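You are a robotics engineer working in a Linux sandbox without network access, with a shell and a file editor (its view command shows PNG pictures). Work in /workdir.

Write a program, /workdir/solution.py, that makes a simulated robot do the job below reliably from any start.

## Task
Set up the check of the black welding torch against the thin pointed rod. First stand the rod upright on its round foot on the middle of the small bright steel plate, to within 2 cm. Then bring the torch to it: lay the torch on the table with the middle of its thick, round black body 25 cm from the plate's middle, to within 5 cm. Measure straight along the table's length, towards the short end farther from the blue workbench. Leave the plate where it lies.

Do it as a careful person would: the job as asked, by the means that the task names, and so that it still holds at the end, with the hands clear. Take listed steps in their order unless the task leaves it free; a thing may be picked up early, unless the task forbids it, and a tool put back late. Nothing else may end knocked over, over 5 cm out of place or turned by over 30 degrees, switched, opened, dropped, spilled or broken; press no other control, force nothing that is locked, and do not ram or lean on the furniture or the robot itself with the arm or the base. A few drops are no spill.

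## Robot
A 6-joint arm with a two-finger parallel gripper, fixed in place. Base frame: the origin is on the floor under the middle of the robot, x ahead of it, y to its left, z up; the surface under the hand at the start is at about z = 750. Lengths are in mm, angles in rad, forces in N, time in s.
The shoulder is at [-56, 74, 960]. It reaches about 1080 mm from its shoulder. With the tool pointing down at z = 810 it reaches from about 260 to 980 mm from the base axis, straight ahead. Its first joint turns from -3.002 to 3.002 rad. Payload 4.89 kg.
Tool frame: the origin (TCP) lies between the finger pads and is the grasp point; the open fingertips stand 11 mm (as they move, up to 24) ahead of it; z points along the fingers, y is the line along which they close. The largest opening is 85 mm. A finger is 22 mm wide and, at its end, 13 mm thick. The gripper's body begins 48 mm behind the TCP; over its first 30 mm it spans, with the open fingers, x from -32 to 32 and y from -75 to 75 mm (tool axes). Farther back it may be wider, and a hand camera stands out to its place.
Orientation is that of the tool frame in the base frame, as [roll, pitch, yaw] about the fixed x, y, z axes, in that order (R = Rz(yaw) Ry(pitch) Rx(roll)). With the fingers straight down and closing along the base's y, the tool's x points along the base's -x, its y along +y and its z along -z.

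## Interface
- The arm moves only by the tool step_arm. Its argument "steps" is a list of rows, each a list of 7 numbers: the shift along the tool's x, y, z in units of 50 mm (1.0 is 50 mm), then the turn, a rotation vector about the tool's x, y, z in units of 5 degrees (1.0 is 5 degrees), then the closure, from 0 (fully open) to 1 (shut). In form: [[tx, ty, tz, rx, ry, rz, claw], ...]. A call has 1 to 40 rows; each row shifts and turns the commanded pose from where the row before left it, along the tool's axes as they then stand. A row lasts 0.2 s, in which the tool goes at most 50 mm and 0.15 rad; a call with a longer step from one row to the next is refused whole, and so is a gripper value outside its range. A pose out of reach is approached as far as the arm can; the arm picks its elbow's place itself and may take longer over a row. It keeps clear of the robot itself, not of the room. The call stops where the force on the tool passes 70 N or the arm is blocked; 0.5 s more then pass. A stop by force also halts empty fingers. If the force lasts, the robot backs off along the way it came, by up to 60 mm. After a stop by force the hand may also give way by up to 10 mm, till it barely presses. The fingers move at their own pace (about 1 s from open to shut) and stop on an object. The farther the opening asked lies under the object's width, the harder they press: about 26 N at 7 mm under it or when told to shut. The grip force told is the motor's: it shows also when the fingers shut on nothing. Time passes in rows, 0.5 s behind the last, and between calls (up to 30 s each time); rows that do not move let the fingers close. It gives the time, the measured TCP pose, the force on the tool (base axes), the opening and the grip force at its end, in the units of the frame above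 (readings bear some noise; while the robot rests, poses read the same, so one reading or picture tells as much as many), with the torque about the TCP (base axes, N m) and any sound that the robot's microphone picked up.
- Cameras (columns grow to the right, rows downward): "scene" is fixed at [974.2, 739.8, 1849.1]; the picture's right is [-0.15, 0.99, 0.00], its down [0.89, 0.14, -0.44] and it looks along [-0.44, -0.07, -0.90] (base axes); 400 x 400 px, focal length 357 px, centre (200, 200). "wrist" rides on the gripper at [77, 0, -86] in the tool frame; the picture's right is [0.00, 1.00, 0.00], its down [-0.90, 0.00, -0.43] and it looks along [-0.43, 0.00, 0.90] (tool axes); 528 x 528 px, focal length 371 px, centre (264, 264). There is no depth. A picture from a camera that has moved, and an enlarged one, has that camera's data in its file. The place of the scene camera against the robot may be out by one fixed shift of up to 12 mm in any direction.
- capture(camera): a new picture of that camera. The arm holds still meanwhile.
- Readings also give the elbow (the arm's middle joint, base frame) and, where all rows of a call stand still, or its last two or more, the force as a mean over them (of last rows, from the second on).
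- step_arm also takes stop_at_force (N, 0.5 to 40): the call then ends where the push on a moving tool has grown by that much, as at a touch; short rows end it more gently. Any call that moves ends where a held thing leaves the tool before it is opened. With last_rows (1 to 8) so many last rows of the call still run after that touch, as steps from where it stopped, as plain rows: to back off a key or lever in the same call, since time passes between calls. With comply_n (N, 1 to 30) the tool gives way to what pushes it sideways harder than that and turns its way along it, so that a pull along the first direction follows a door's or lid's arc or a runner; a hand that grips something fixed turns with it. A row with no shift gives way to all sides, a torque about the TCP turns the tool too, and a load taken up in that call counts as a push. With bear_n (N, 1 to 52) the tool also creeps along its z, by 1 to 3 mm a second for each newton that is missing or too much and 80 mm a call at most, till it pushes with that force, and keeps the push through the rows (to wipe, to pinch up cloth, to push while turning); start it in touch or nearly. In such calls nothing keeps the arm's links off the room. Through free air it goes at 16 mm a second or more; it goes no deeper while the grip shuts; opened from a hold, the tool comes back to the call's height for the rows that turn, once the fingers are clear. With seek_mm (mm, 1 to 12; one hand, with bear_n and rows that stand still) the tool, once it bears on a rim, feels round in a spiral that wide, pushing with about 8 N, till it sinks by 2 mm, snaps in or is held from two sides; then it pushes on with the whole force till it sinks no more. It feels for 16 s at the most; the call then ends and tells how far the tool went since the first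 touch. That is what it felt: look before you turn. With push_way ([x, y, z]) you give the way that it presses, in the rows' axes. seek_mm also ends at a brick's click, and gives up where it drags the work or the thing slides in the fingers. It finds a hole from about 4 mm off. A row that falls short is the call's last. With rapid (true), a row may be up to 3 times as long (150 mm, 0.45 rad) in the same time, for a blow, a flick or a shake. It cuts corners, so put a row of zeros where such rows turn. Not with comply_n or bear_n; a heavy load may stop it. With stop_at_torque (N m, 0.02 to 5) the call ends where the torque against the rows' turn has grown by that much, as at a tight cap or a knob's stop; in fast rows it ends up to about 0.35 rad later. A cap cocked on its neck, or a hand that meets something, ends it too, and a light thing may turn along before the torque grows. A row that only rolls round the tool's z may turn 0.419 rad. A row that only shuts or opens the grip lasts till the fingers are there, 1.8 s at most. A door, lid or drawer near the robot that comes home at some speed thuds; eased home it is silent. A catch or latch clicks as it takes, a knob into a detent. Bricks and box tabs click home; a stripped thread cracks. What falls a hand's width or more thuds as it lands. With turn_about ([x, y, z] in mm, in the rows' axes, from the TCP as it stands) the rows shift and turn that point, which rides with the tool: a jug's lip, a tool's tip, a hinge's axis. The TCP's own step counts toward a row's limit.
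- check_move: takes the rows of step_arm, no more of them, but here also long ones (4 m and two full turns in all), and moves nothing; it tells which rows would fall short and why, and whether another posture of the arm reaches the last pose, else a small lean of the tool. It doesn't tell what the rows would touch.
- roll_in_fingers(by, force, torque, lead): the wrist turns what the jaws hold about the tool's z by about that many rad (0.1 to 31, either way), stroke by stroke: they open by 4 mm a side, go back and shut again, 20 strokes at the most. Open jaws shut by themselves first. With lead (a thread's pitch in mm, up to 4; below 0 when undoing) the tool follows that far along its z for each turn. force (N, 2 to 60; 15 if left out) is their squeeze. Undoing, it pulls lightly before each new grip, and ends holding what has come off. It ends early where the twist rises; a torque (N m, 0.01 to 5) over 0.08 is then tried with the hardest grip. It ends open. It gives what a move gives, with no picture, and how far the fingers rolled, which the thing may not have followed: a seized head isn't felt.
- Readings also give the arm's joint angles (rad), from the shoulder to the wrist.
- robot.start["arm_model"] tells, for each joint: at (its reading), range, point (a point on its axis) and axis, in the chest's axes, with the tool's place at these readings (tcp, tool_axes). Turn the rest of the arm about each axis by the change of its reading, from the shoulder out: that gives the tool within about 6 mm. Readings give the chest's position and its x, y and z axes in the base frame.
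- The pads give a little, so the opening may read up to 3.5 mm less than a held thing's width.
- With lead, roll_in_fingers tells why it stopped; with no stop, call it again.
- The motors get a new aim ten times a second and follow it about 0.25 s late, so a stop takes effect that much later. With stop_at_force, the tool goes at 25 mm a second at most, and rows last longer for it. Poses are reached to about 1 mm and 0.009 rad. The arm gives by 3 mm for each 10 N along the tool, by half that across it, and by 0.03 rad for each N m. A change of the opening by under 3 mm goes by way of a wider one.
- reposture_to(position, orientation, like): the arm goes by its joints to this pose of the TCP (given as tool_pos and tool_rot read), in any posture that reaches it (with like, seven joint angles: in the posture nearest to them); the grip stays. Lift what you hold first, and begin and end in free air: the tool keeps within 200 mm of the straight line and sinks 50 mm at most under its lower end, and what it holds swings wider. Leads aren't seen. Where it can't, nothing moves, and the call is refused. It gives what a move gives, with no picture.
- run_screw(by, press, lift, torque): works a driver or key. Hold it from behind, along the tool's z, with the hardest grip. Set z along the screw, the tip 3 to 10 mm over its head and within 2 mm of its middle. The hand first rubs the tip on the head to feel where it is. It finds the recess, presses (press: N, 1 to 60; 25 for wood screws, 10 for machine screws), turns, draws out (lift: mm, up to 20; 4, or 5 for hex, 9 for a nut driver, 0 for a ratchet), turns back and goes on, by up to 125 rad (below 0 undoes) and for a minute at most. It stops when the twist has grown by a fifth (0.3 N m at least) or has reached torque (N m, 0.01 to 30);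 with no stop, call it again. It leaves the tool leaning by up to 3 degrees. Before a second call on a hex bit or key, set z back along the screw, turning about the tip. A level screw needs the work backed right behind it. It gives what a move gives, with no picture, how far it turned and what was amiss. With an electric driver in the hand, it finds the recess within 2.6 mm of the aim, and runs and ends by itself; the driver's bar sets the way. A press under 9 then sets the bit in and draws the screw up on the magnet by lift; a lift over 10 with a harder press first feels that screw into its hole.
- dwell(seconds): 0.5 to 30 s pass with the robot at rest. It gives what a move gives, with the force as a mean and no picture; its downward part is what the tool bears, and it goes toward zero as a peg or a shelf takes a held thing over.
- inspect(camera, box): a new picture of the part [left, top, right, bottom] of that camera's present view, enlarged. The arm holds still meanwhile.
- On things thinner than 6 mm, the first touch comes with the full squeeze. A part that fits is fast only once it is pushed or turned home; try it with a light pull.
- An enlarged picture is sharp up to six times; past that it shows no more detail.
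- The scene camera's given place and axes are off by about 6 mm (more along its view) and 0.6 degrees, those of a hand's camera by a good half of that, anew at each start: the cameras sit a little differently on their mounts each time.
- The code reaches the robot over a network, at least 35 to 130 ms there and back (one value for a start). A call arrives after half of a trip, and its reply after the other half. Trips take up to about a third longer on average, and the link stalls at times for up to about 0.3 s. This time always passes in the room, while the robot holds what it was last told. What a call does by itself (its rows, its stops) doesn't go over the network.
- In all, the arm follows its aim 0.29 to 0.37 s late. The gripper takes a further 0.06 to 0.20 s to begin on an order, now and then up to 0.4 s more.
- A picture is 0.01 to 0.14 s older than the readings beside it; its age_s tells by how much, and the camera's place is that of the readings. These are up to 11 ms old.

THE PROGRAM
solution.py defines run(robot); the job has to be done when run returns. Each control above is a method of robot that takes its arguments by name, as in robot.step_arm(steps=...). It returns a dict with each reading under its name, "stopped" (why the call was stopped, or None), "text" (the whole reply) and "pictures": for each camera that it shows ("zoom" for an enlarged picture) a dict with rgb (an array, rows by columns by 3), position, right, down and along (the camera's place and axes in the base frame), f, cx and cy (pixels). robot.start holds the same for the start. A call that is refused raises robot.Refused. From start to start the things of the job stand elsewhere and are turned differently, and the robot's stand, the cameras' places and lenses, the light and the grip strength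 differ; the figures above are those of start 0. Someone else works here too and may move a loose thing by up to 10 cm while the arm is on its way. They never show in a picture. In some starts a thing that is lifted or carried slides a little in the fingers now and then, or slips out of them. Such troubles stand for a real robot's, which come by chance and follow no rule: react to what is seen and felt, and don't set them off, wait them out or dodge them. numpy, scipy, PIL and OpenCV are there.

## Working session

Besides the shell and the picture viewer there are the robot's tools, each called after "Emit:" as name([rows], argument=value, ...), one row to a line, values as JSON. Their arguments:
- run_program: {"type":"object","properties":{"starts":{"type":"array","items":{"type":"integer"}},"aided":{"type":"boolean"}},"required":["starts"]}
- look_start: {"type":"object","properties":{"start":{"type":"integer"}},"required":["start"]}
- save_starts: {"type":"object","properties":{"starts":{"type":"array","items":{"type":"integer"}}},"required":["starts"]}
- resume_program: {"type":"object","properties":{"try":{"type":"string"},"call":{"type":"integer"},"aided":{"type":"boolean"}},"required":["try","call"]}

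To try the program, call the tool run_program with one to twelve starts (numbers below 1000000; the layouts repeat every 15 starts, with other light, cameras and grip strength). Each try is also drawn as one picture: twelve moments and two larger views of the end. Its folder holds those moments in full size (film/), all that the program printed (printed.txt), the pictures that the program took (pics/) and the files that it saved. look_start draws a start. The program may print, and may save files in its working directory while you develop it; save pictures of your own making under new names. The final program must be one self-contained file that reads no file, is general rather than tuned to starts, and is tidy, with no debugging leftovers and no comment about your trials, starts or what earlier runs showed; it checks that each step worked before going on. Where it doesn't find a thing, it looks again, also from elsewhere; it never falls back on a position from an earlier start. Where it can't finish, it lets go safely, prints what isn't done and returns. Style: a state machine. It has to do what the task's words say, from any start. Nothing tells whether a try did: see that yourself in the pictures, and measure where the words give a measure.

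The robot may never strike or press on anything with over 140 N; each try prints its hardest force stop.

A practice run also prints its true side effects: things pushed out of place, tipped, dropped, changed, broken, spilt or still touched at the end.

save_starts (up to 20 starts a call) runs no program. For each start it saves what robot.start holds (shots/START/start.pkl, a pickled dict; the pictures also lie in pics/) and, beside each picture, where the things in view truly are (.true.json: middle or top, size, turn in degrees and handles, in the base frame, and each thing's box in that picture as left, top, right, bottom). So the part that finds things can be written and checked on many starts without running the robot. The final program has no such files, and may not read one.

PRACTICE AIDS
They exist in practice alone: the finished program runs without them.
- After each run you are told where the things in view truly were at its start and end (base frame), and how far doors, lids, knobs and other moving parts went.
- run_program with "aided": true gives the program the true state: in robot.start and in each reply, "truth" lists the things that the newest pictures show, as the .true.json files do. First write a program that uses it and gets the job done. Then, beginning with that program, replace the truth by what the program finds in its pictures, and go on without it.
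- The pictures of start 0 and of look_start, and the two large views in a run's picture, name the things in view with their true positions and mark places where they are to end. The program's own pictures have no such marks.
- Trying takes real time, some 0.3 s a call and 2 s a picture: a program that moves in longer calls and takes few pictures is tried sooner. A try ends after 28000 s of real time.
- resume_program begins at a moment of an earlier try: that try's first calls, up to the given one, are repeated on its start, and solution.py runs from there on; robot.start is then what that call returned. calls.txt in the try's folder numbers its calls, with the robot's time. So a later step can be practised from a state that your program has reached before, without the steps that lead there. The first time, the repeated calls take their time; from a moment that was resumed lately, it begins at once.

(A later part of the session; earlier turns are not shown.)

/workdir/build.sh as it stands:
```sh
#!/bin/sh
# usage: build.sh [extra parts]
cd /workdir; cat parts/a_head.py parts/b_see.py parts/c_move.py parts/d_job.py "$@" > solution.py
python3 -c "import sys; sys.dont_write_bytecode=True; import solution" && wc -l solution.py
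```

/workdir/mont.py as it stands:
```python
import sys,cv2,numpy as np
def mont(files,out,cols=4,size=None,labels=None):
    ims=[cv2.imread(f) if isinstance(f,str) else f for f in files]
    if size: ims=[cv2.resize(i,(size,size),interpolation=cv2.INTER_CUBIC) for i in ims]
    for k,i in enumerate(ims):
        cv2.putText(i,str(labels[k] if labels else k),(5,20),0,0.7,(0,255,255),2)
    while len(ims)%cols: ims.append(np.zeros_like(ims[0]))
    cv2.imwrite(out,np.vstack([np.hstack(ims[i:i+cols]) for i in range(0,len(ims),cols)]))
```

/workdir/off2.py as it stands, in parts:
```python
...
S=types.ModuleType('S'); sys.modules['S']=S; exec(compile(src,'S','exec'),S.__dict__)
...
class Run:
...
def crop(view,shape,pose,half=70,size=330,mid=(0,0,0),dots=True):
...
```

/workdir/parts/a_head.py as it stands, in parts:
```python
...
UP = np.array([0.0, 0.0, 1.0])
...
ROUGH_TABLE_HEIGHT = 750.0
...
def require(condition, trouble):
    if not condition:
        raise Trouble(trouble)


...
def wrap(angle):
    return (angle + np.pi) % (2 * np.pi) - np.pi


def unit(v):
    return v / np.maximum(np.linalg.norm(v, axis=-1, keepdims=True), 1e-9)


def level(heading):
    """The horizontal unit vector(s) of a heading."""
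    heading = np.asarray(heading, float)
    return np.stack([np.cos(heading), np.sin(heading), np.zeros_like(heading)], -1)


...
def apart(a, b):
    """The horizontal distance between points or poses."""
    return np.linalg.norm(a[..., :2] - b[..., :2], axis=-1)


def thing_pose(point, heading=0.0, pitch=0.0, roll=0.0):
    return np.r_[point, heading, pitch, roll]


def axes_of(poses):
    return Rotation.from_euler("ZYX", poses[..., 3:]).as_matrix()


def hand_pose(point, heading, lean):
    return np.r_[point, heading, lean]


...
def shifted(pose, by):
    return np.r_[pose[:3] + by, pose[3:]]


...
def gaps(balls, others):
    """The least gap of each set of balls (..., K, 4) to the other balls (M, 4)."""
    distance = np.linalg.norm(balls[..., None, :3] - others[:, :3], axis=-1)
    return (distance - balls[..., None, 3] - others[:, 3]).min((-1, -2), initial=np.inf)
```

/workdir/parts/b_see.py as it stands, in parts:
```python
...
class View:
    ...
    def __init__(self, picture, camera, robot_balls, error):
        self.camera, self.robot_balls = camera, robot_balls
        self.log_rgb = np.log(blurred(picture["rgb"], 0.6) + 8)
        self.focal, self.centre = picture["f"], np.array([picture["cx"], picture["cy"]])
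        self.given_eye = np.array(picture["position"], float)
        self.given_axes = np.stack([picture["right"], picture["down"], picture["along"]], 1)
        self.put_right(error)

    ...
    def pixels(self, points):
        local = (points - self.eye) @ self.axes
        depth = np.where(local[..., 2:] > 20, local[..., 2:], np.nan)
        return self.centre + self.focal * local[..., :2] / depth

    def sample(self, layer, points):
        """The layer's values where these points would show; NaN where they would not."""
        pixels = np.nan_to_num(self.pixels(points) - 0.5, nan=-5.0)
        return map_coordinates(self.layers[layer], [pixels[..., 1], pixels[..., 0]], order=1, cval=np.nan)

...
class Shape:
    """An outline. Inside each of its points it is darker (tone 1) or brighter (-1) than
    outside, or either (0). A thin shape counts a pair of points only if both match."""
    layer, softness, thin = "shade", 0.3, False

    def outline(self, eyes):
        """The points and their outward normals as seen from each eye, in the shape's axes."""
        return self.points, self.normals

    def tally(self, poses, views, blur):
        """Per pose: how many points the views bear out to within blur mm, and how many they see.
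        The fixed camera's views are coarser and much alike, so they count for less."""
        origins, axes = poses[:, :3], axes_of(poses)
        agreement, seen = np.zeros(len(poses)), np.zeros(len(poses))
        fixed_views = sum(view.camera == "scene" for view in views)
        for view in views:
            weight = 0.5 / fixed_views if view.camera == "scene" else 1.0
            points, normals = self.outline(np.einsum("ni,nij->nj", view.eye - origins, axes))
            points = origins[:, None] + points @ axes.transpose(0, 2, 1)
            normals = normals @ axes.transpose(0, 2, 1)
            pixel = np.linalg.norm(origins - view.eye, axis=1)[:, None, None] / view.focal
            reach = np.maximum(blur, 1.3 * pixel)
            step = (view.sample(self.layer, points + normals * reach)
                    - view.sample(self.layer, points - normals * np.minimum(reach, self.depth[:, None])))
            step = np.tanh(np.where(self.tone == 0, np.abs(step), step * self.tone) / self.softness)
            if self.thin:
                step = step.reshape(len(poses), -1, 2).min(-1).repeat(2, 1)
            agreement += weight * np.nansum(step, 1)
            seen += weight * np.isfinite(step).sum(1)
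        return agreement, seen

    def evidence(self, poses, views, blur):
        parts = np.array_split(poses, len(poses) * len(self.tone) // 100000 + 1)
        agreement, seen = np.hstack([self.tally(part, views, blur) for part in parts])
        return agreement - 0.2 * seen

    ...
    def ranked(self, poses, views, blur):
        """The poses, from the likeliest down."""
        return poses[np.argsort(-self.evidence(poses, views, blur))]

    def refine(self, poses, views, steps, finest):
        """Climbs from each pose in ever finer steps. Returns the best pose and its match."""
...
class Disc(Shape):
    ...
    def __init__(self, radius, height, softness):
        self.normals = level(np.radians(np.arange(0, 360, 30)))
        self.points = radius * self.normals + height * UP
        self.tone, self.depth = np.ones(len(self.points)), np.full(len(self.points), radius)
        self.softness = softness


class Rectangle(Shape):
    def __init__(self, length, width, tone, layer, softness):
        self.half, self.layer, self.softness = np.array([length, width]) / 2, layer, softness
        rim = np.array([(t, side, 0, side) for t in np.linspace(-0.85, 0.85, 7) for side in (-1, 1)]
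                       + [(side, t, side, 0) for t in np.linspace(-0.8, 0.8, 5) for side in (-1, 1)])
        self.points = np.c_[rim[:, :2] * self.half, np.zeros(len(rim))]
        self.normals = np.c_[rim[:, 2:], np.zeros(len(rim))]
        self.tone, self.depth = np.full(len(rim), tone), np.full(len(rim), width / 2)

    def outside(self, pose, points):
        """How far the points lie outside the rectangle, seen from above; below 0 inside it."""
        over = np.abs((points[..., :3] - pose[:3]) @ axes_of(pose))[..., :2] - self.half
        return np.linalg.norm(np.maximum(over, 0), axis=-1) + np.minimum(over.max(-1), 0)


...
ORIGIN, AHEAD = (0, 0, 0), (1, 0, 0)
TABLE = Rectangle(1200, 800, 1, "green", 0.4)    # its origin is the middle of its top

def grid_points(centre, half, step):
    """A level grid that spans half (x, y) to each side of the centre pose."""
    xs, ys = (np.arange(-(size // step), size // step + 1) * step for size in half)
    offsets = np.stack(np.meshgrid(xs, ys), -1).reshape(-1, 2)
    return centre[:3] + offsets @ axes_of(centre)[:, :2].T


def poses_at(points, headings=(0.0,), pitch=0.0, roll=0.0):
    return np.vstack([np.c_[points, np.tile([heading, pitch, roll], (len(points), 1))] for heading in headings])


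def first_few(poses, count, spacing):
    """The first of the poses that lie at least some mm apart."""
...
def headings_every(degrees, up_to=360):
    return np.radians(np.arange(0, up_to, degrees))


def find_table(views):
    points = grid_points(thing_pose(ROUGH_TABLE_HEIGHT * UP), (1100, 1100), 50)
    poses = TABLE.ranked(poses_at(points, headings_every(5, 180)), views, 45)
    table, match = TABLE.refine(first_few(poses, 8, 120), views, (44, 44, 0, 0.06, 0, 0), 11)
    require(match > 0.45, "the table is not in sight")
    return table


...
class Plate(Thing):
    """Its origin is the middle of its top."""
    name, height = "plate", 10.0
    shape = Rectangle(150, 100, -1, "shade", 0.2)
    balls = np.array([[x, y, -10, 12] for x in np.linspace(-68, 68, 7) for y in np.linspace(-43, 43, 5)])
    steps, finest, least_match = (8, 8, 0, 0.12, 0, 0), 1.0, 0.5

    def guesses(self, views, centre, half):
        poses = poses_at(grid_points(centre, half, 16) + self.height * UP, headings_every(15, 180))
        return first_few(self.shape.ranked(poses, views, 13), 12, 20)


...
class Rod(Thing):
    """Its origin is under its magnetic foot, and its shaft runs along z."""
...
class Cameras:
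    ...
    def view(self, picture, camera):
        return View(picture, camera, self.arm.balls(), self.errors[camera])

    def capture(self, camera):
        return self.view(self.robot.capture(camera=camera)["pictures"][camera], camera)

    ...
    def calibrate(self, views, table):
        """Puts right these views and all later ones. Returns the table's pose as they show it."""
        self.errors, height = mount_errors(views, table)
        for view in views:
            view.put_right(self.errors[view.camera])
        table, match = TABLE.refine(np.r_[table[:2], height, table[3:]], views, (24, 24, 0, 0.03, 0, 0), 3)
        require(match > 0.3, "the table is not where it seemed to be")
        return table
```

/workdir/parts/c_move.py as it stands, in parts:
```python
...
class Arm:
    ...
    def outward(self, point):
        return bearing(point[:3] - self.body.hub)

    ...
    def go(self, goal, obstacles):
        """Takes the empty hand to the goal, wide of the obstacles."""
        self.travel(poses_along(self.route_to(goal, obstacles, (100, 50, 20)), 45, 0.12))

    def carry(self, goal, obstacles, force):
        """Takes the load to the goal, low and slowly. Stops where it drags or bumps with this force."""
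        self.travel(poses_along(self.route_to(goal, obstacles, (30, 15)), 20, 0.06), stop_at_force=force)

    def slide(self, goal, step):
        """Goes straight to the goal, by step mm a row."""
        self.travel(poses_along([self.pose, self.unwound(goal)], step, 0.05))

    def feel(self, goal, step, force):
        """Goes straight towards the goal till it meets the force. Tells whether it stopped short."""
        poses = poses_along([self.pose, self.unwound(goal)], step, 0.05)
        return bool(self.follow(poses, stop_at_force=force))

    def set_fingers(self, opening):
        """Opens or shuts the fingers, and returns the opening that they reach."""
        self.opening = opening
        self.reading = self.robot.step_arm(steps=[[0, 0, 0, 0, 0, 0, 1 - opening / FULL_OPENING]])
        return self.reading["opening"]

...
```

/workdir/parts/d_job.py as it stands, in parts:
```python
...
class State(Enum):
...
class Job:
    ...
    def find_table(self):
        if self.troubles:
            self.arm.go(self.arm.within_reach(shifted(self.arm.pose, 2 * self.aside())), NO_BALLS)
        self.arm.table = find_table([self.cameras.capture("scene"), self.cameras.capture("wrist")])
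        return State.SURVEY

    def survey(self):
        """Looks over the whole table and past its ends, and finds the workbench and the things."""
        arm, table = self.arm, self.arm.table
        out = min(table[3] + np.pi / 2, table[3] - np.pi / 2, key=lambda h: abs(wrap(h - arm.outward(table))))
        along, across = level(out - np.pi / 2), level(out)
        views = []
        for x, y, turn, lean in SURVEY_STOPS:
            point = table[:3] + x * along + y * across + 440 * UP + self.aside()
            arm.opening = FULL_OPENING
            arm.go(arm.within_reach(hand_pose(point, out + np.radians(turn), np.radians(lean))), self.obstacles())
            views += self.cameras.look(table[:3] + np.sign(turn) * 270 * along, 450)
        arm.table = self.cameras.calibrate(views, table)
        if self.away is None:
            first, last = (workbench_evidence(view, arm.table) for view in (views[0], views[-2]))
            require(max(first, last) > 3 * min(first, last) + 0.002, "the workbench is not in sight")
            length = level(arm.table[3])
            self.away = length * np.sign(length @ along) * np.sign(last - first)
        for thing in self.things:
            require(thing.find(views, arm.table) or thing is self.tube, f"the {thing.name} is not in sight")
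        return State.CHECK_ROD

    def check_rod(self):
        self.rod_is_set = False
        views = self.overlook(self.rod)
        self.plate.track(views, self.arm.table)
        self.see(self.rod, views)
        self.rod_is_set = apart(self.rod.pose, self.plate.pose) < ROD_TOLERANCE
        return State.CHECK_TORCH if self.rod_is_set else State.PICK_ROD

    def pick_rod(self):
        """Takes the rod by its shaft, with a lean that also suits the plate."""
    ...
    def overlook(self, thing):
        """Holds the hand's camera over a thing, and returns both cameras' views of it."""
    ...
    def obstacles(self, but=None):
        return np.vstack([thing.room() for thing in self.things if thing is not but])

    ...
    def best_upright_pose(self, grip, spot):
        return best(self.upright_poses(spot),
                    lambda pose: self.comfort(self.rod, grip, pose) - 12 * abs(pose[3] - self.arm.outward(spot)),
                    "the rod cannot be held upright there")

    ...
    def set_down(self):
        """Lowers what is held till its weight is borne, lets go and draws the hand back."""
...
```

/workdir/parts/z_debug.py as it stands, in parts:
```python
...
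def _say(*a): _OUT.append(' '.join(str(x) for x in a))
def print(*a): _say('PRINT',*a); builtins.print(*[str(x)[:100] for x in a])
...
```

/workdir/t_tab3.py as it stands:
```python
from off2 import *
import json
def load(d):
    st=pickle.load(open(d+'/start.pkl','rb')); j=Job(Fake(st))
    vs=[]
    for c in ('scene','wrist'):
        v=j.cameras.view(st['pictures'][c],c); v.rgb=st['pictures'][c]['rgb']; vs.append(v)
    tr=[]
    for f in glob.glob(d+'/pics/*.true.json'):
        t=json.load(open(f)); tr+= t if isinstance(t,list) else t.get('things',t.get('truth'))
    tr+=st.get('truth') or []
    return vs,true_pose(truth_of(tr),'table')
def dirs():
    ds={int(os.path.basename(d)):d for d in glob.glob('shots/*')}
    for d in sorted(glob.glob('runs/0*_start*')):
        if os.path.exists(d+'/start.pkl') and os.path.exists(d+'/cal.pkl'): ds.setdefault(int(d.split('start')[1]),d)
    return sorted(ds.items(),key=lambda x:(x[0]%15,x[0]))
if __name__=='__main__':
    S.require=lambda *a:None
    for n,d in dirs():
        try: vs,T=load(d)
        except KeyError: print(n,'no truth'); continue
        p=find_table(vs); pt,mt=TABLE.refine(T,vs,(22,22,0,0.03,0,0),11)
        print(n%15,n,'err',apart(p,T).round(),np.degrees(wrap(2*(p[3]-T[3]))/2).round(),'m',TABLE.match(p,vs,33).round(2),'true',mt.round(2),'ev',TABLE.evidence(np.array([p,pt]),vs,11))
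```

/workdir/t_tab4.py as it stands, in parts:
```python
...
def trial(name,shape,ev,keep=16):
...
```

```bash
cd /workdir && python3 - <<'E'
p='parts/b_see.py'; s=open(p).read()
s=s.replace('''    def __init__(self, length, width, tone, layer, softness):
        self.half, self.layer, self.softness = np.array([length, width]) / 2, layer, softness
        rim = np.array([(t, side, 0, side) for t in np.linspace(-0.85, 0.85, 7) for side in (-1, 1)]
                       + [(side, t, side, 0) for t in np.linspace(-0.8, 0.8, 5) for side in (-1, 1)])
''','''    def __init__(self, length, width, spacing, tone, layer, softness):
        self.half, self.layer, self.softness = np.array([length, width]) / 2, layer, softness
        xs, ys = (np.linspace(-1, 1, 2 * round(size / spacing) + 1)[1::2] for size in (length, width))
        rim = np.array([(x, side, 0, side) for x in xs for side in (-1, 1)]
                       + [(side, y, side, 0) for y in ys for side in (-1, 1)])
''')
s=s.replace('TABLE = Rectangle(1200, 800, 1, "green", 0.4)','TABLE = Rectangle(1200, 800, 80, 1, "green", 0.5)')
s=s.replace('Rectangle(150, 100, -1, "shade", 0.2)','Rectangle(150, 100, 21, -1, "shade", 0.2)')
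s=s.replace('''def find_table(views):
    points = grid_points(thing_pose(ROUGH_TABLE_HEIGHT * UP), (1100, 1100), 50)
    poses = TABLE.ranked(poses_at(points, headings_every(5, 180)), views, 45)
    table, match = TABLE.refine(first_few(poses, 8, 120), views, (44, 44, 0, 0.06, 0, 0), 11)
    require(match > 0.45, "the table is not in sight")
    return table
''','''def find_table(views, height, finest, least_match):
    points = grid_points(thing_pose(height * UP), (1100, 1100), 65)
    poses = TABLE.ranked(poses_at(points, headings_every(7.5, 180)), views, 55)
    table, match = TABLE.refine(first_few(poses, 16, 60), views, (48, 48, 0, 0.065, 0, 0), finest)
    require(match > least_match, "the table is not in sight")
    return table
''')
s=s.replace('''        table, match = TABLE.refine(np.r_[table[:2], height, table[3:]], views, (24, 24, 0, 0.03, 0, 0), 3)
        require(match > 0.3, "the table is not where it seemed to be")
        return table
''','''        return find_table(views, height, 3, 0.4)
''')
open(p,'w').write(s)
E
cat > t_tab6.py <<'E'
from t_tab3 import *
S.require=lambda *a:None
r=[]
for n,d in dirs():
    try: vs,T=load(d)
    except KeyError: continue
    p=find_table(vs[:1],750,12,0); q=find_table(vs,750,12,0)
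    r.append((n,apart(p,T),abs(np.degrees(wrap(2*(p[3]-T[3]))/2)),TABLE.match(p,vs[:1],36),apart(q,T),TABLE.match(q,vs,36)))
r=np.array(r); print(r[np.argsort(-r[:,1])[:4]]); print(r[np.argsort(r[:,3])[:5]]); print(r[np.argsort(-r[:,4])[:3]]); print(np.median(r,0))
for d in sorted(glob.glob('runs/022*'))+sorted(glob.glob('runs/016*'))[:4]:
    R=Run(d); vs=R.survey(); t0=time.time(); p=find_table(vs,R.z,3,0); T=R.table
    print(d,apart(p,T).round(),np.degrees(wrap(2*(p[3]-T[3]))/2).round(2),TABLE.match(p,vs,9).round(2),'%.1fs'%(time.time()-t0))
E
python3 t_tab6.py
```

```text
[[ 42.   197.02   0.05   0.23 196.57   0.21]
 [  5.    38.48   0.     0.49  33.11   0.49]
 [102.    33.3    0.98   0.44  33.3    0.45]
 [ 18.    32.45   0.     0.43  27.46   0.46]]
[[ 42.   197.02   0.05   0.23 196.57   0.21]
 [ 44.    11.66   0.93   0.36  11.66   0.38]
 [  7.    16.12   0.98   0.37  12.04   0.39]
 [ 19.    15.13   0.98   0.39  15.13   0.39]
 [ 20.    14.32   0.05   0.4   16.16   0.41]]
[[ 42.   197.02   0.05   0.23 196.57   0.21]
 [ 50.    14.87   0.     0.42  36.72   0.45]
 [ 24.    10.05   0.     0.46  35.47   0.55]]
[30.5  14.54  0.    0.48 12.37  0.5 ]
runs/022_start23 1.0 -0.05 0.66 10.4s
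runs/022_start30 2.0 0.0 0.67 9.7s
runs/022_start31 2.0 0.0 0.67 6.0s
runs/022_start32 2.0 0.0 0.68 8.3s
runs/022_start33 1.0 0.0 0.68 8.5s
runs/022_start34 2.0 -0.18 0.67 7.7s
runs/022_start35 2.0 0.0 0.64 8.1s
runs/022_start36 4.0 0.05 0.66 6.4s
runs/022_start37 2.0 0.05 0.66 5.7s
runs/022_start38 2.0 0.18 0.68 7.7s
runs/016_start18 2.0 0.0 0.64 10.5s
runs/016_start19 1.0 0.0 0.65 8.0s
runs/016_start20 2.0 0.0 0.61 7.2s
runs/016_start21 2.0 0.0 0.65 8.2s
```

```bash
cd /workdir && python3 - <<'E'
p='parts/b_see.py'; s=open(p).read()
s=s.replace('''    layer, softness, thin = "shade", 0.3, False
''','''    layer, softness, thin = "shade", 0.3, False
    worst = -1.0    # what a point counts where the tone is the wrong way round
''')
s=s.replace('''            step = np.tanh(np.where(self.tone == 0, np.abs(step), step * self.tone) / self.softness)
''','''            step = np.where(self.tone == 0, np.abs(step), step * self.tone)
            step = np.maximum(np.tanh(step / self.softness), self.worst)
''')
s=s.replace('''    def __init__(self, length, width, spacing, tone, layer, softness):
        self.half, self.layer, self.softness = np.array([length, width]) / 2, layer, softness
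''','''    def __init__(self, length, width, spacing, tone, layer, softness, worst=-1.0):
        self.half, self.layer, self.softness, self.worst = np.array([length, width]) / 2, layer, softness, worst
''')
s=s.replace('Rectangle(1200, 800, 80, 1, "green", 0.5)','Rectangle(1200, 800, 80, 1, "green", 0.5, worst=-0.1)')
open(p,'w').write(s)
E
sed -i "s/sorted(glob.glob('runs\/022\*'))+sorted(glob.glob('runs\/016\*'))\[:4\]/sorted(glob.glob('runs\/022*'))[:4]/" t_tab6.py; python3 t_tab6.py; python3 - <<'E'
from t_tab4 import *
trial('new scene',TABLE,lambda s,P,vs:s.evidence(P,vs[:1],55))
trial('new both',TABLE,lambda s,P,vs:s.evidence(P,vs,55))
E
```

```text
[[ 42.   191.59   0.     0.31  17.49   0.33]
 [  5.    38.48   0.     0.51  33.11   0.51]
 [102.    33.3    0.98   0.46  33.3    0.48]
 [ 18.    33.12   0.     0.44  27.2    0.48]]
[[ 42.   191.59   0.     0.31  17.49   0.33]
 [ 44.    11.66   0.93   0.39  11.66   0.4 ]
 [  7.    18.03   0.93   0.41  14.32   0.42]
 [ 19.    15.     0.93   0.43  15.     0.43]
 [ 55.    31.3    0.     0.43  16.12   0.5 ]]
[[ 24.    10.05   0.     0.46  35.47   0.55]
 [102.    33.3    0.98   0.46  33.3    0.48]
 [  5.    38.48   0.     0.51  33.11   0.51]]
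[30.5  14.12  0.    0.49 12.29  0.51]
runs/022_start23 1.0 -0.05 0.67 6.6s
runs/022_start30 2.0 -0.05 0.68 6.2s
runs/022_start31 2.0 0.0 0.68 7.8s
runs/022_start32 1.0 0.0 0.69 5.2s
new scene                      margin med 0.52 worst [(42, np.float64(-0.0)), (19, np.float64(0.3)), (44, np.float64(0.34)), (7, np.float64(0.35))] 36s
new both                       margin med 0.48 worst [(42, np.float64(-0.1)), (19, np.float64(0.18)), (53, np.float64(0.29)), (45, np.float64(0.29))] 78s
```

```bash
cd /workdir && python3 - <<'E'
from t_tab3 import *
vs,T=load('shots/42'); v=vs[0]; S.require=lambda *a:None
p=find_table(vs[:1],750,12,0)
ims=[]
for P in (T,p):
  for blur in (55,12):
    A=axes_of(P); pts=P[:3]+TABLE.points@A.T; nn=TABLE.normals@A.T
    o=v.sample('green',pts+blur*nn); i=v.sample('green',pts-blur*nn)
    g=v.layers['green']; b=cv2.resize(cv2.cvtColor(np.clip((np.nan_to_num(g,nan=0)-0.5)/2*255,0,255).astype(np.uint8),cv2.COLOR_GRAY2BGR),None,fx=2,fy=2)
    for (x,y),(x2,y2),s in zip(2*v.pixels(pts+blur*nn),2*v.pixels(pts-blur*nn),o-i):
        cv2.line(b,(int(x),int(y)),(int(x2),int(y2)),(255,0,0) if np.isnan(s) else (0,200,0) if s>0.25 else (0,0,255),3)
    print(P,blur,TABLE.tally(P[None],[v],blur),np.round(o-i,1))
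    ims.append(b)
mont(ims,'v/a.png',cols=4,size=480)
E
```

```text
[600.   300.   750.    -1.57   0.     0.  ] 55 (array([9.13]), array([22.])) [ nan  0.5  nan  0.7  nan  0.7  0.7  0.5  0.8 -0.   0.7  0.1  0.5  0.   0.6 -0.1  0.  -0.9  0.7 -0.8 -0.2 -0.7 -0.3 -0.7 -0.2 -0.6 -0.3 -0.4  nan  0.7  nan  nan  0.6 -0.   0.5 -0.   0.3 -0.   0.3
  0.5  0.3  0.1  0.3  0.4  0.3  0.8  0.4  0.6  0.4  0.7]
[600.   300.   750.    -1.57   0.     0.  ] 12 (array([7.01]), array([23.])) [ nan  0.2  nan  0.2  0.2  0.2  0.2  0.3  0.2  0.3  0.2  0.4  0.2  0.4  0.2  0.4 -0.2  0.3  0.6  0.3  0.4 -0.8  0.4 -0.7 -0.2 -0.8 -0.1 -0.6  nan  0.7  nan -0.1  0.4 -0.3  0.3 -0.3  0.3 -0.3  0.2
 -0.2  0.2 -0.6  0.3 -0.3  0.3  0.   0.4  0.1  0.3  0. ]
[585.   491.   750.     1.57   0.     0.  ] 55 (array([9.42]), array([22.])) [-0.8 -0.2 -0.6 -0.3 -0.7 -0.1 -0.8  0.7  0.4 -0.3  0.3  0.6  0.7  0.6  0.6  0.6  0.6  0.7  0.7  0.7  0.7  nan  0.7  nan  0.4  nan -0.1  nan -0.   nan -0.1  0.7  0.2  0.7 -0.1  0.7 -0.   0.7  0.4
  0.7 -0.   0.6 -0.   0.6 -0.1  0.7  0.1 -0.8 -0.   nan]
[585.   491.   750.     1.57   0.     0.  ] 12 (array([12.75]), array([22.5])) [-0.8  0.6 -1.1  0.5  0.3  0.7  0.5  0.7  0.6 -0.2  0.7  0.6  0.7  0.7  0.6  0.6  0.6  0.7  0.7  0.7  0.7  0.7  0.7  nan  0.4  nan -0.   nan  0.   nan -0.   0.7  0.3  0.7  0.2  0.7 -0.   0.7  0.1
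  0.7 -0.1  0.7  0.1  0.6  0.1  0.7  0.1 -0.3  0.1  nan]
```

View /workdir/v/a.png

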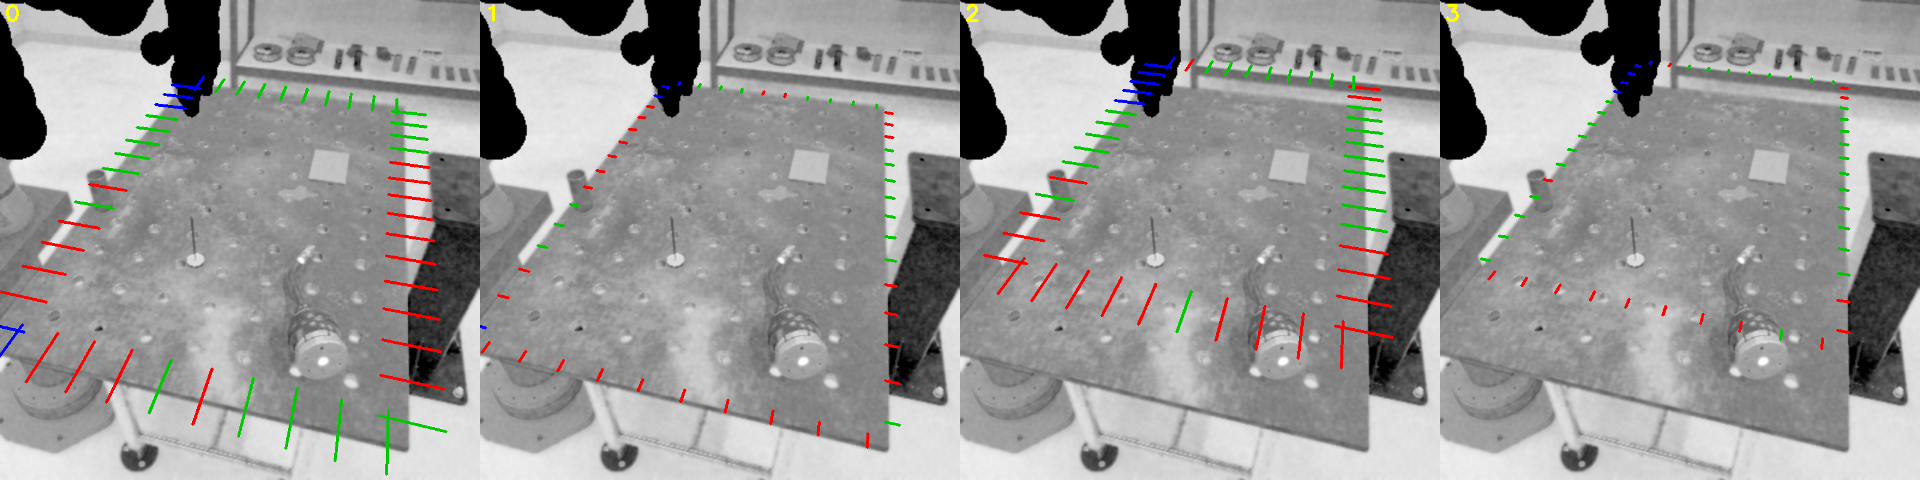

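```bash
cd /workdir && python3 - <<'E'
p='parts/d_job.py'; s=open(p).read()
s=s.replace('''        self.arm.table = find_table([self.cameras.capture("scene"), self.cameras.capture("wrist")])
''','''        views = [self.cameras.capture("scene"), self.cameras.capture("wrist")]
        self.arm.table = find_table(views, ROUGH_TABLE_HEIGHT, finest=12, least_match=0.25)
''')
s=s.replace('''        arm.table = self.cameras.calibrate(views, table)
''','''        arm.table = find_table(views, self.cameras.calibrate(views, table), finest=3, least_match=0.4)
        if apart(arm.table, table) > 90 or abs(np.sin(arm.table[3] - table[3])) > 0.15:
            return State.SURVEY
''')
open(p,'w').write(s)
p='parts/b_see.py'; s=open(p).read()
s=s.replace('''        """Puts right these views and all later ones. Returns the table's pose as they show it."""''','''        """Puts right these views and all later ones. Returns the table's height as they show it."""''')
s=s.replace('''        return find_table(views, height, 3, 0.4)
''','''        return height
''')
open(p,'w').write(s)
E
grep -E 'knocked|truth|find rod' runs/023_start39/out.txt runs/023_start40/out.txt | cut -c1-200
python3 - <<'E'
from off2 import *
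ims=[];lab=[]
for d in ('runs/023_start39','runs/023_start40'):
    R=Run(d); print(R.tags[-12:]); W=R.Ws[-1]; c=W['rod'][0]; print(W['rod'])
    for i in list(range(len(R.tags)-12,len(R.tags)-2)):
        v=R.view(i); ims.append(crop(v,Rod.shape,thing_pose(c),half=110,size=380,dots=False)); lab.append(v.tag)
mont(ims,'v/a.png',cols=5,size=380,labels=lab)
E
```

```text
runs/023_start39/out.txt:  find rod True m=[0.73] [385. 759. 749. 135.   0.   0.] err [ 1.  0. -1.] tilt 0/0 8.7s
runs/023_start39/out.txt:      truth: rod [384. 759. 819.]->[330. 681. 762.] yaw 163.0 tilt 98
runs/023_start39/out.txt:knocked towards -128.61122611482645
runs/023_start39/out.txt:  find rod False m=[0.25] [385. 759. 749. 135.   0.   0.] err [55. 78. 56.] tilt 0/98 BAD 8.9s
runs/023_start40/out.txt:  find rod True m=[0.73] [527. 405. 751. 135.   0.   0.] err [-1. -2.  1.] tilt 0/0 8.3s
runs/023_start40/out.txt:      truth: rod [528. 407. 819.]->[429. 423. 759.] yaw -96.0 tilt 95
runs/023_start40/out.txt:knocked towards 155.6442379111358
runs/023_start40/out.txt:  find rod False m=[0.19] [527. 404. 751. 135.   0.   0.] err [ 98. -19.  61.] tilt 0/95 BAD 7.7s
['35_check_rod', '36_check_rod_zoom', '39_survey', '40_survey_zoom', '43_survey', '44_survey_zoom', '47_survey', '48_survey_zoom', '51_survey', '52_survey_zoom', '55_survey', '56_survey_zoom']
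(array([330., 681., 762.]), np.float64(2.8448866807507573), 98)
['35_check_rod', '36_check_rod_zoom', '39_survey', '40_survey_zoom', '43_survey', '44_survey_zoom', '47_survey', '48_survey_zoom', '51_survey', '52_survey_zoom', '55_survey', '56_survey_zoom']
(array([429., 423., 759.]), np.float64(-1.6755160819145565), 95)
```

View /workdir/v/a.png

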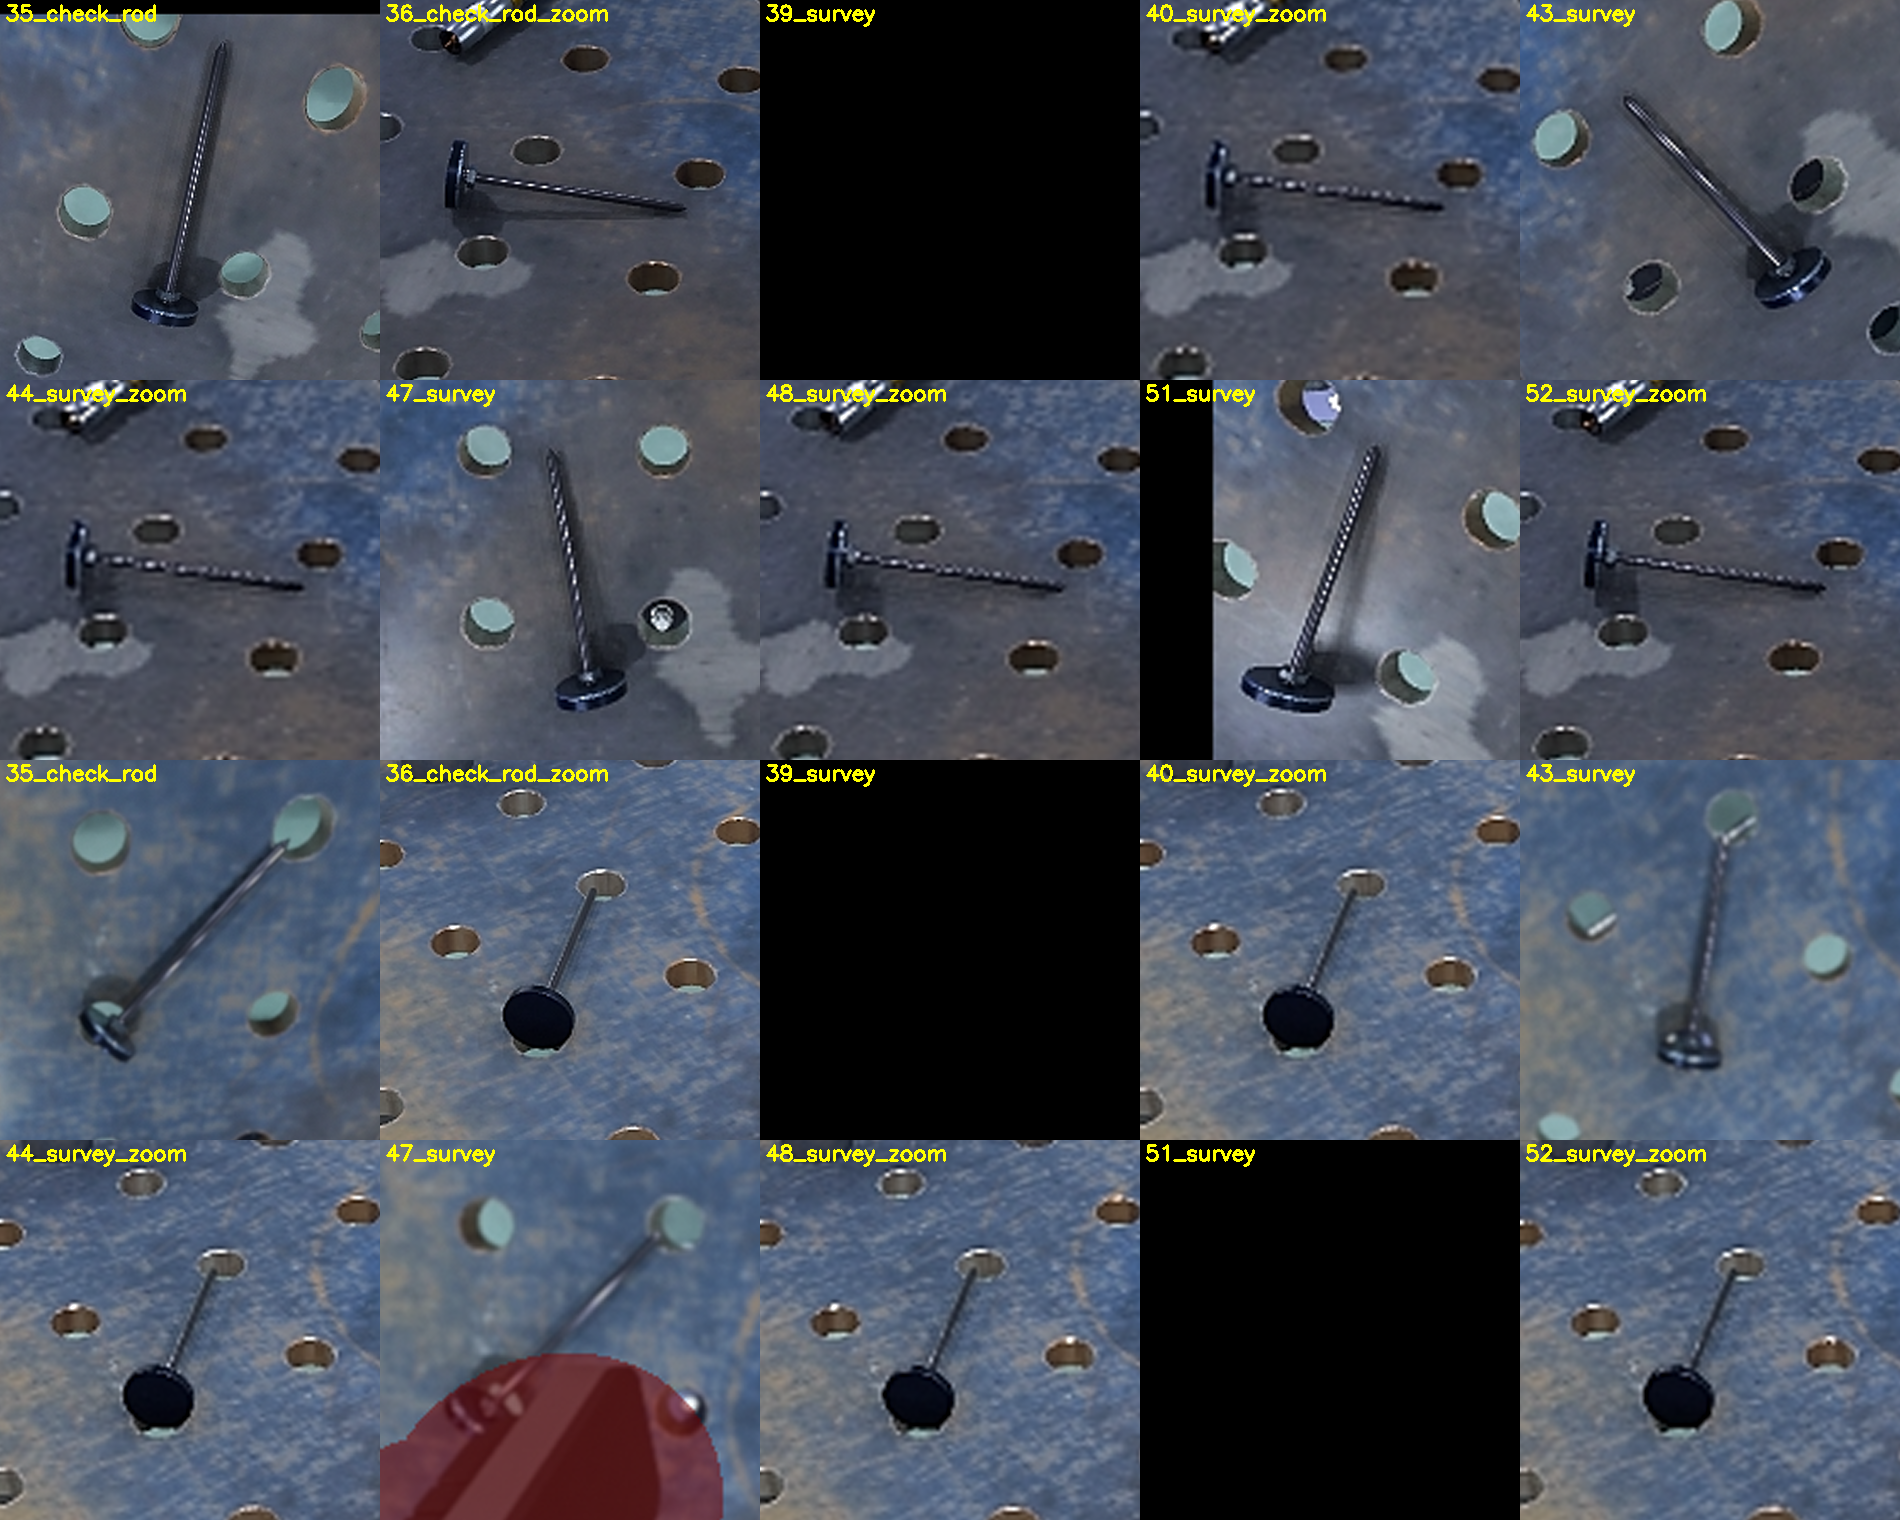

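```bash
cd /workdir && for d in 022_start31 022_start34 016_start28; do echo == $d; grep -m1 -A19 'STATE place_rod' runs/$d/out.txt | grep -v 'track t' | cut -c1-200; done
```

```text
== 022_start31
STATE place_rod
  track plate True m=[0.67 0.67] [536. 607. 760.  90.   0.   0.] err [ 1. -3. -0.] 0.1s
  track_in_hand rod True m=[0.61] [674. 296. 761.  26.  -4.   0.] err [-2. -3. -0.] tilt -4/1 0.3s
    #42 t=77.0 rows 16 -> [596.7, 365.1, 889.4] open 5.6 F [-0.6, 0.0, 0.4] stopped in row 6: the force on the tool changed by as much as was aske
PRINT PLACE_ROD: the arm did not get there (stopped in row 6: the force on the tool changed by as much as was asked; the commanded pose now lies on the row's line, as far along as the tool got)
STATE recover
    #43 weigh 1.0 z 889.4 open 5.6
    #44 t=79.8 rows 40 -> [596.6, 365.1, 889.3] open 5.6 F [-0.3, -0.2, 0.6] stopped in row 4: the force on the tool changed by as much as was aske
    #45 weigh -0.2 z 889.3 open 5.6
    #46 t=82.7 rows 1 -> [597.8, 365.4, 889.2] open 44.9 F [-0.2, 0.1, 0.0] 
    #47 t=84.3 rows 4 -> [571.4, 348.2, 935.3] open 44.9 F [0.4, -0.1, 0.2] 
    #48 t=86.0 rows 5 -> [544.1, 327.4, 989.0] open 44.9 F [-1.0, -0.5, -0.9] 
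STATE survey
    #50 t=90.7 rows 19 -> [599.5, 145.2, 1187.9] open 84.7 F [-0.2, 1.1, -0.5] 
    #54 t=94.7 rows 13 -> [478.2, 65.7, 1190.9] open 84.7 F [-0.8, -0.3, -0.3] 
    #58 t=97.4 rows 6 -> [478.6, 295.1, 1190.1] open 84.7 F [-0.2, -0.3, 0.0] 
    #62 t=100.8 rows 6 -> [478.0, 524.8, 1190.0] open 84.7 F [0.6, 0.2, 0.2] 
    #66 t=104.7 rows 12 -> [600.4, 294.8, 1189.1] open 84.7 F [-0.2, 0.6, -0.5] 
== 022_start34
STATE place_rod
  track plate True m=[0.67 0.67] [747. 509. 759.  90.   0.   0.] err [ 1. -2. -1.] 0.2s
  track_in_hand rod True m=[0.65] [502. 131. 785. -18.  -2.   0.] err [ 2. -2. -0.] tilt -2/4 0.4s
    #42 t=78.1 rows 18 -> [544.6, 231.7, 880.7] open 6.0 F [-0.2, 0.2, -1.4] stopped in row 7: the force on the tool changed by as much as was aske
PRINT PLACE_ROD: the arm did not get there (stopped in row 7: the force on the tool changed by as much as was asked; the commanded pose now lies on the row's line, as far along as the tool got)
STATE recover
    #43 weigh 0.8 z 880.7 open 6.0
    #44 t=80.7 rows 37 -> [543.9, 232.3, 880.6] open 6.0 F [-0.8, -0.6, 0.4] stopped in row 3: the force on the tool changed by as much as was aske
    #45 weigh -0.1 z 880.7 open 6.0
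    #46 t=83.5 rows 1 -> [544.3, 233.1, 880.8] open 44.6 F [0.0, 0.3, 0.5] 
    #47 t=85.0 rows 4 -> [513.9, 231.8, 926.9] open 44.6 F [-0.1, 0.3, 0.3] 
    #48 t=86.7 rows 5 -> [477.0, 232.3, 980.0] open 44.6 F [-0.3, -0.1, -0.2] 
STATE survey
    #50 t=92.0 rows 14 -> [551.0, 94.8, 1189.4] open 84.9 F [-0.5, -1.2, 0.7] 
    #54 t=95.8 rows 13 -> [431.3, 14.2, 1189.2] open 84.9 F [-0.2, 0.3, -0.3] 
    #58 t=99.0 rows 9 -> [431.1, 244.7, 1188.4] open 84.9 F [-0.9, -0.3, 0.2] 
    #62 t=101.4 rows 6 -> [432.3, 473.9, 1189.0] open 84.9 F [0.2, 0.1, 0.9] 
    #66 t=105.1 rows 13 -> [552.2, 243.8, 1189.0] open 84.9 F [-0.4, -0.9, 0.6] 
== 016_start28
STATE place_rod
  track plate True m=[0.87 0.87] [195. 853. 760. 135.   0.   0.] err [ 1. -1. -0.] 0.2s
    #33 t=71.7 rows 13 -> [207.1, 635.9, 884.0] open 0.0 F [0.4, -0.5, -0.6] stopped in row 9: the held thing left the tool; the commanded pose is now the measured one
PRINT PLACE_ROD: the arm stopped on its way (stopped in row 9: the held thing left the tool; the commanded pose is now the measured one)
STATE recover
    #34 weigh -0.0 z 884.1 open 0.0
    #35 t=74.9 rows 1 -> [207.3, 635.8, 884.1] open 45.6 F [-0.1, -0.5, 0.2] 
    #36 t=76.5 rows 4 -> [198.9, 604.3, 928.4] open 45.6 F [0.0, -0.3, 0.3] 
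    #37 t=78.2 rows 5 -> [191.7, 570.6, 982.1] open 45.6 F [0.2, 0.1, -0.3] 
    #38 t=79.8 rows 4 -> [187.6, 555.3, 1030.9] open 45.6 F [-0.4, -0.7, 1.5] 
STATE survey
    #39 t=84.2 rows 18 -> [302.3, 612.5, 1189.7] open 85.1 F [0.5, 0.1, -0.3] 
    #42 t=87.9 rows 12 -> [270.5, 469.2, 1190.9] open 85.1 F [0.5, -0.1, -0.2] 
    #45 t=90.6 rows 6 -> [108.6, 629.9, 1187.2] open 85.1 F [-0.3, 0.1, 0.2] 
    #48 t=93.1 rows 6 -> [-36.5, 678.3, 1190.7] open 85.1 F [-0.8, -0.8, 0.2] 
    #51 t=97.0 rows 12 -> [196.8, 715.8, 1188.4] open 85.1 F [0.2, -0.4, -0.5] 
  table [246.   670.   749.19   2.36   0.     0.  ] 0.69 (array([247., 672., 750.]), np.float64(-0.7853981633974483), 0)
  find plate True m=[0.96] [194. 853. 759. 134.   0.   0.] err [ 0. -1. -1.] 4.5s
```

```bash
cd /workdir && cat > parts/t_stage.py <<'E'

def _knock(job, rng):
    arm=job.arm; rod=job.rod.pose
    for _ in range(40):
        h=rng.uniform(-np.pi,np.pi)
        if gaps(np.array([[*(rod[:3]+w*level(h)),30] for w in range(0,200,20)]),job.obstacles(job.rod))>10 and TABLE.outside(arm.table,rod[:3]+170*level(h))<-40: break
    hh=arm.outward(rod)
    a=hand_pose(rod[:3]+135*UP-45*level(h),hh,0); b=hand_pose(rod[:3]+125*UP+40*level(h),hh,0); c=hand_pose(rod[:3]+100*UP+130*level(h),hh,0)
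    arm.set_fingers(0); arm.go(shifted(a,90*UP),job.obstacles()); arm.slide(a,20); arm.feel(b,10,25); arm.feel(c,10,25); arm.slide(shifted(arm.pose,100*UP),20)
    _say('knocked towards',np.degrees(h))
def _edge(job, rng):
    job.pick_rod(); p=job.plate.pose; d=unit((job.arm.point-p[:3])*[1,1,0]); out=rng.uniform(2,16)
    w=next(w for w in range(200) if Plate.shape.outside(p,p[:3]+w*d)>out)
    goal=job.best_upright_pose(job.grip,thing_pose(p[:3]+w*d)); job.carry(shifted(goal,20*UP))
    _say('dropped outside by',out); job.arm.set_fingers(45); job.set_down()
def _stage(job):
    rng=np.random.default_rng(int(abs(job.robot.start['pictures']['scene']['f'])*1000))
    job.find_table()
    while job.survey() is State.SURVEY: pass
    job.check_rod(); _KIND(job,rng)
E
cat > parts/t_look.py <<'E'
def _test(job):
    _stage(job); job.overlook(job.rod)
    with suppress(Trouble): job.survey()
E
echo '_KIND=_edge' > parts/k_edge.py; echo '_KIND=_knock' > parts/k_knock.py
./build.sh parts/z_debug.py parts/t_stage.py parts/k_edge.py parts/t_look.py
```

```text
1212 solution.py
```

Emit:
run_program(starts=[42,43,44,45], aided=true)

```text
start 42: the program ran to its end; ended at 115 s after 69 calls; force stops 0; side effects: none; picture: runs/025_start42/film.png
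truly, at the start (base frame, mm): thin pointed rod middle [533.0, 16.0, 819.0], turned -62.0 degrees; bright test plate middle [788.0, 465.0, 755.0], turned -90.0 degrees; welding torch middle [819.0, -64.0, 789.0], turned -19.0 degrees; welding table top top [600.0, 300.0, 750.0], turned -90.0 degrees; tube offcut middle [240.0, 150.0, 800.0], turned -90.0 degrees; gas nozzle middle [774.0, 91.0, 761.0], turned -19.0 degrees
truly, at the end (base frame, mm): thin pointed rod middle [739.0, 355.0, 821.0], turned 0.0 degrees; bright test plate middle [788.0, 465.0, 755.0], turned -90.0 degrees; welding torch middle [819.0, -64.0, 789.0], turned -19.0 degrees; welding table top top [600.0, 300.0, 750.0], turned -90.0 degrees
5 states; 1 BAD; cpu 93

start 43: the program ran to its end; ended at 105 s after 69 calls; force stops 0; side effects: none; picture: runs/025_start43/film.png
truly, at the start (base frame, mm): thin pointed rod middle [301.0, 694.0, 819.0], turned -85.0 degrees; bright test plate middle [194.0, 853.0, 755.0], turned -45.0 degrees; welding torch middle [660.0, 569.0, 789.0], turned 26.0 degrees; welding table top top [247.0, 672.0, 750.0], turned -45.0 degrees
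truly, at the end (base frame, mm): thin pointed rod middle [252.0, 754.0, 821.0], turned -144.0 degrees; bright test plate middle [194.0, 853.0, 755.0], turned -45.0 degrees; welding torch middle [660.0, 569.0, 789.0], turned 26.0 degrees; welding table top top [247.0, 672.0, 750.0], turned -45.0 degrees
5 states; 1 BAD; cpu 96

start 44: the program ran to its end; ended at 115 s after 69 calls; force stops 0; side effects: none; picture: runs/025_start44/film.png
truly, at the start (base frame, mm): thin pointed rod middle [336.0, 606.0, 819.0], turned -148.0 degrees; bright test plate middle [179.0, 989.0, 755.0], turned -45.0 degrees; welding torch middle [695.0, 534.0, 789.0], turned 26.0 degrees; welding table top top [283.0, 636.0, 750.0], turned -45.0 degrees; tube offcut middle [245.0, 386.0, 800.0], turned -45.0 degrees
truly, at the end (base frame, mm): thin pointed rod middle [228.0, 885.0, 821.0], turned 153.0 degrees; bright test plate middle [179.0, 989.0, 755.0], turned -45.0 degrees; welding torch middle [695.0, 534.0, 789.0], turned 26.0 degrees; welding table top top [283.0, 636.0, 750.0], turned -45.0 degrees
5 states; 1 BAD; cpu 88

start 45: the program ran to its end; ended at 109 s after 69 calls; force stops 0; side effects: none; picture: runs/025_start45/film.png
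truly, at the start (base frame, mm): thin pointed rod middle [390.0, 683.0, 819.0], turned -45.0 degrees; bright test plate middle [208.0, 1025.0, 755.0], turned -45.0 degrees; welding torch middle [695.0, 605.0, 789.0], turned 26.0 degrees; welding table top top [283.0, 707.0, 750.0], turned -45.0 degrees; tube offcut middle [223.0, 435.0, 800.0], turned -45.0 degrees; gas nozzle middle [553.0, 683.0, 761.0], turned 26.0 degrees
truly, at the end (base frame, mm): thin pointed rod middle [247.0, 927.0, 819.0], turned -118.0 degrees; bright test plate middle [208.0, 1025.0, 755.0], turned -45.0 degrees; welding torch middle [695.0, 605.0, 789.0], turned 26.0 degrees; welding table top top [283.0, 707.0, 750.0], turned -45.0 degrees
5 states; 0 BAD; cpu 92
```

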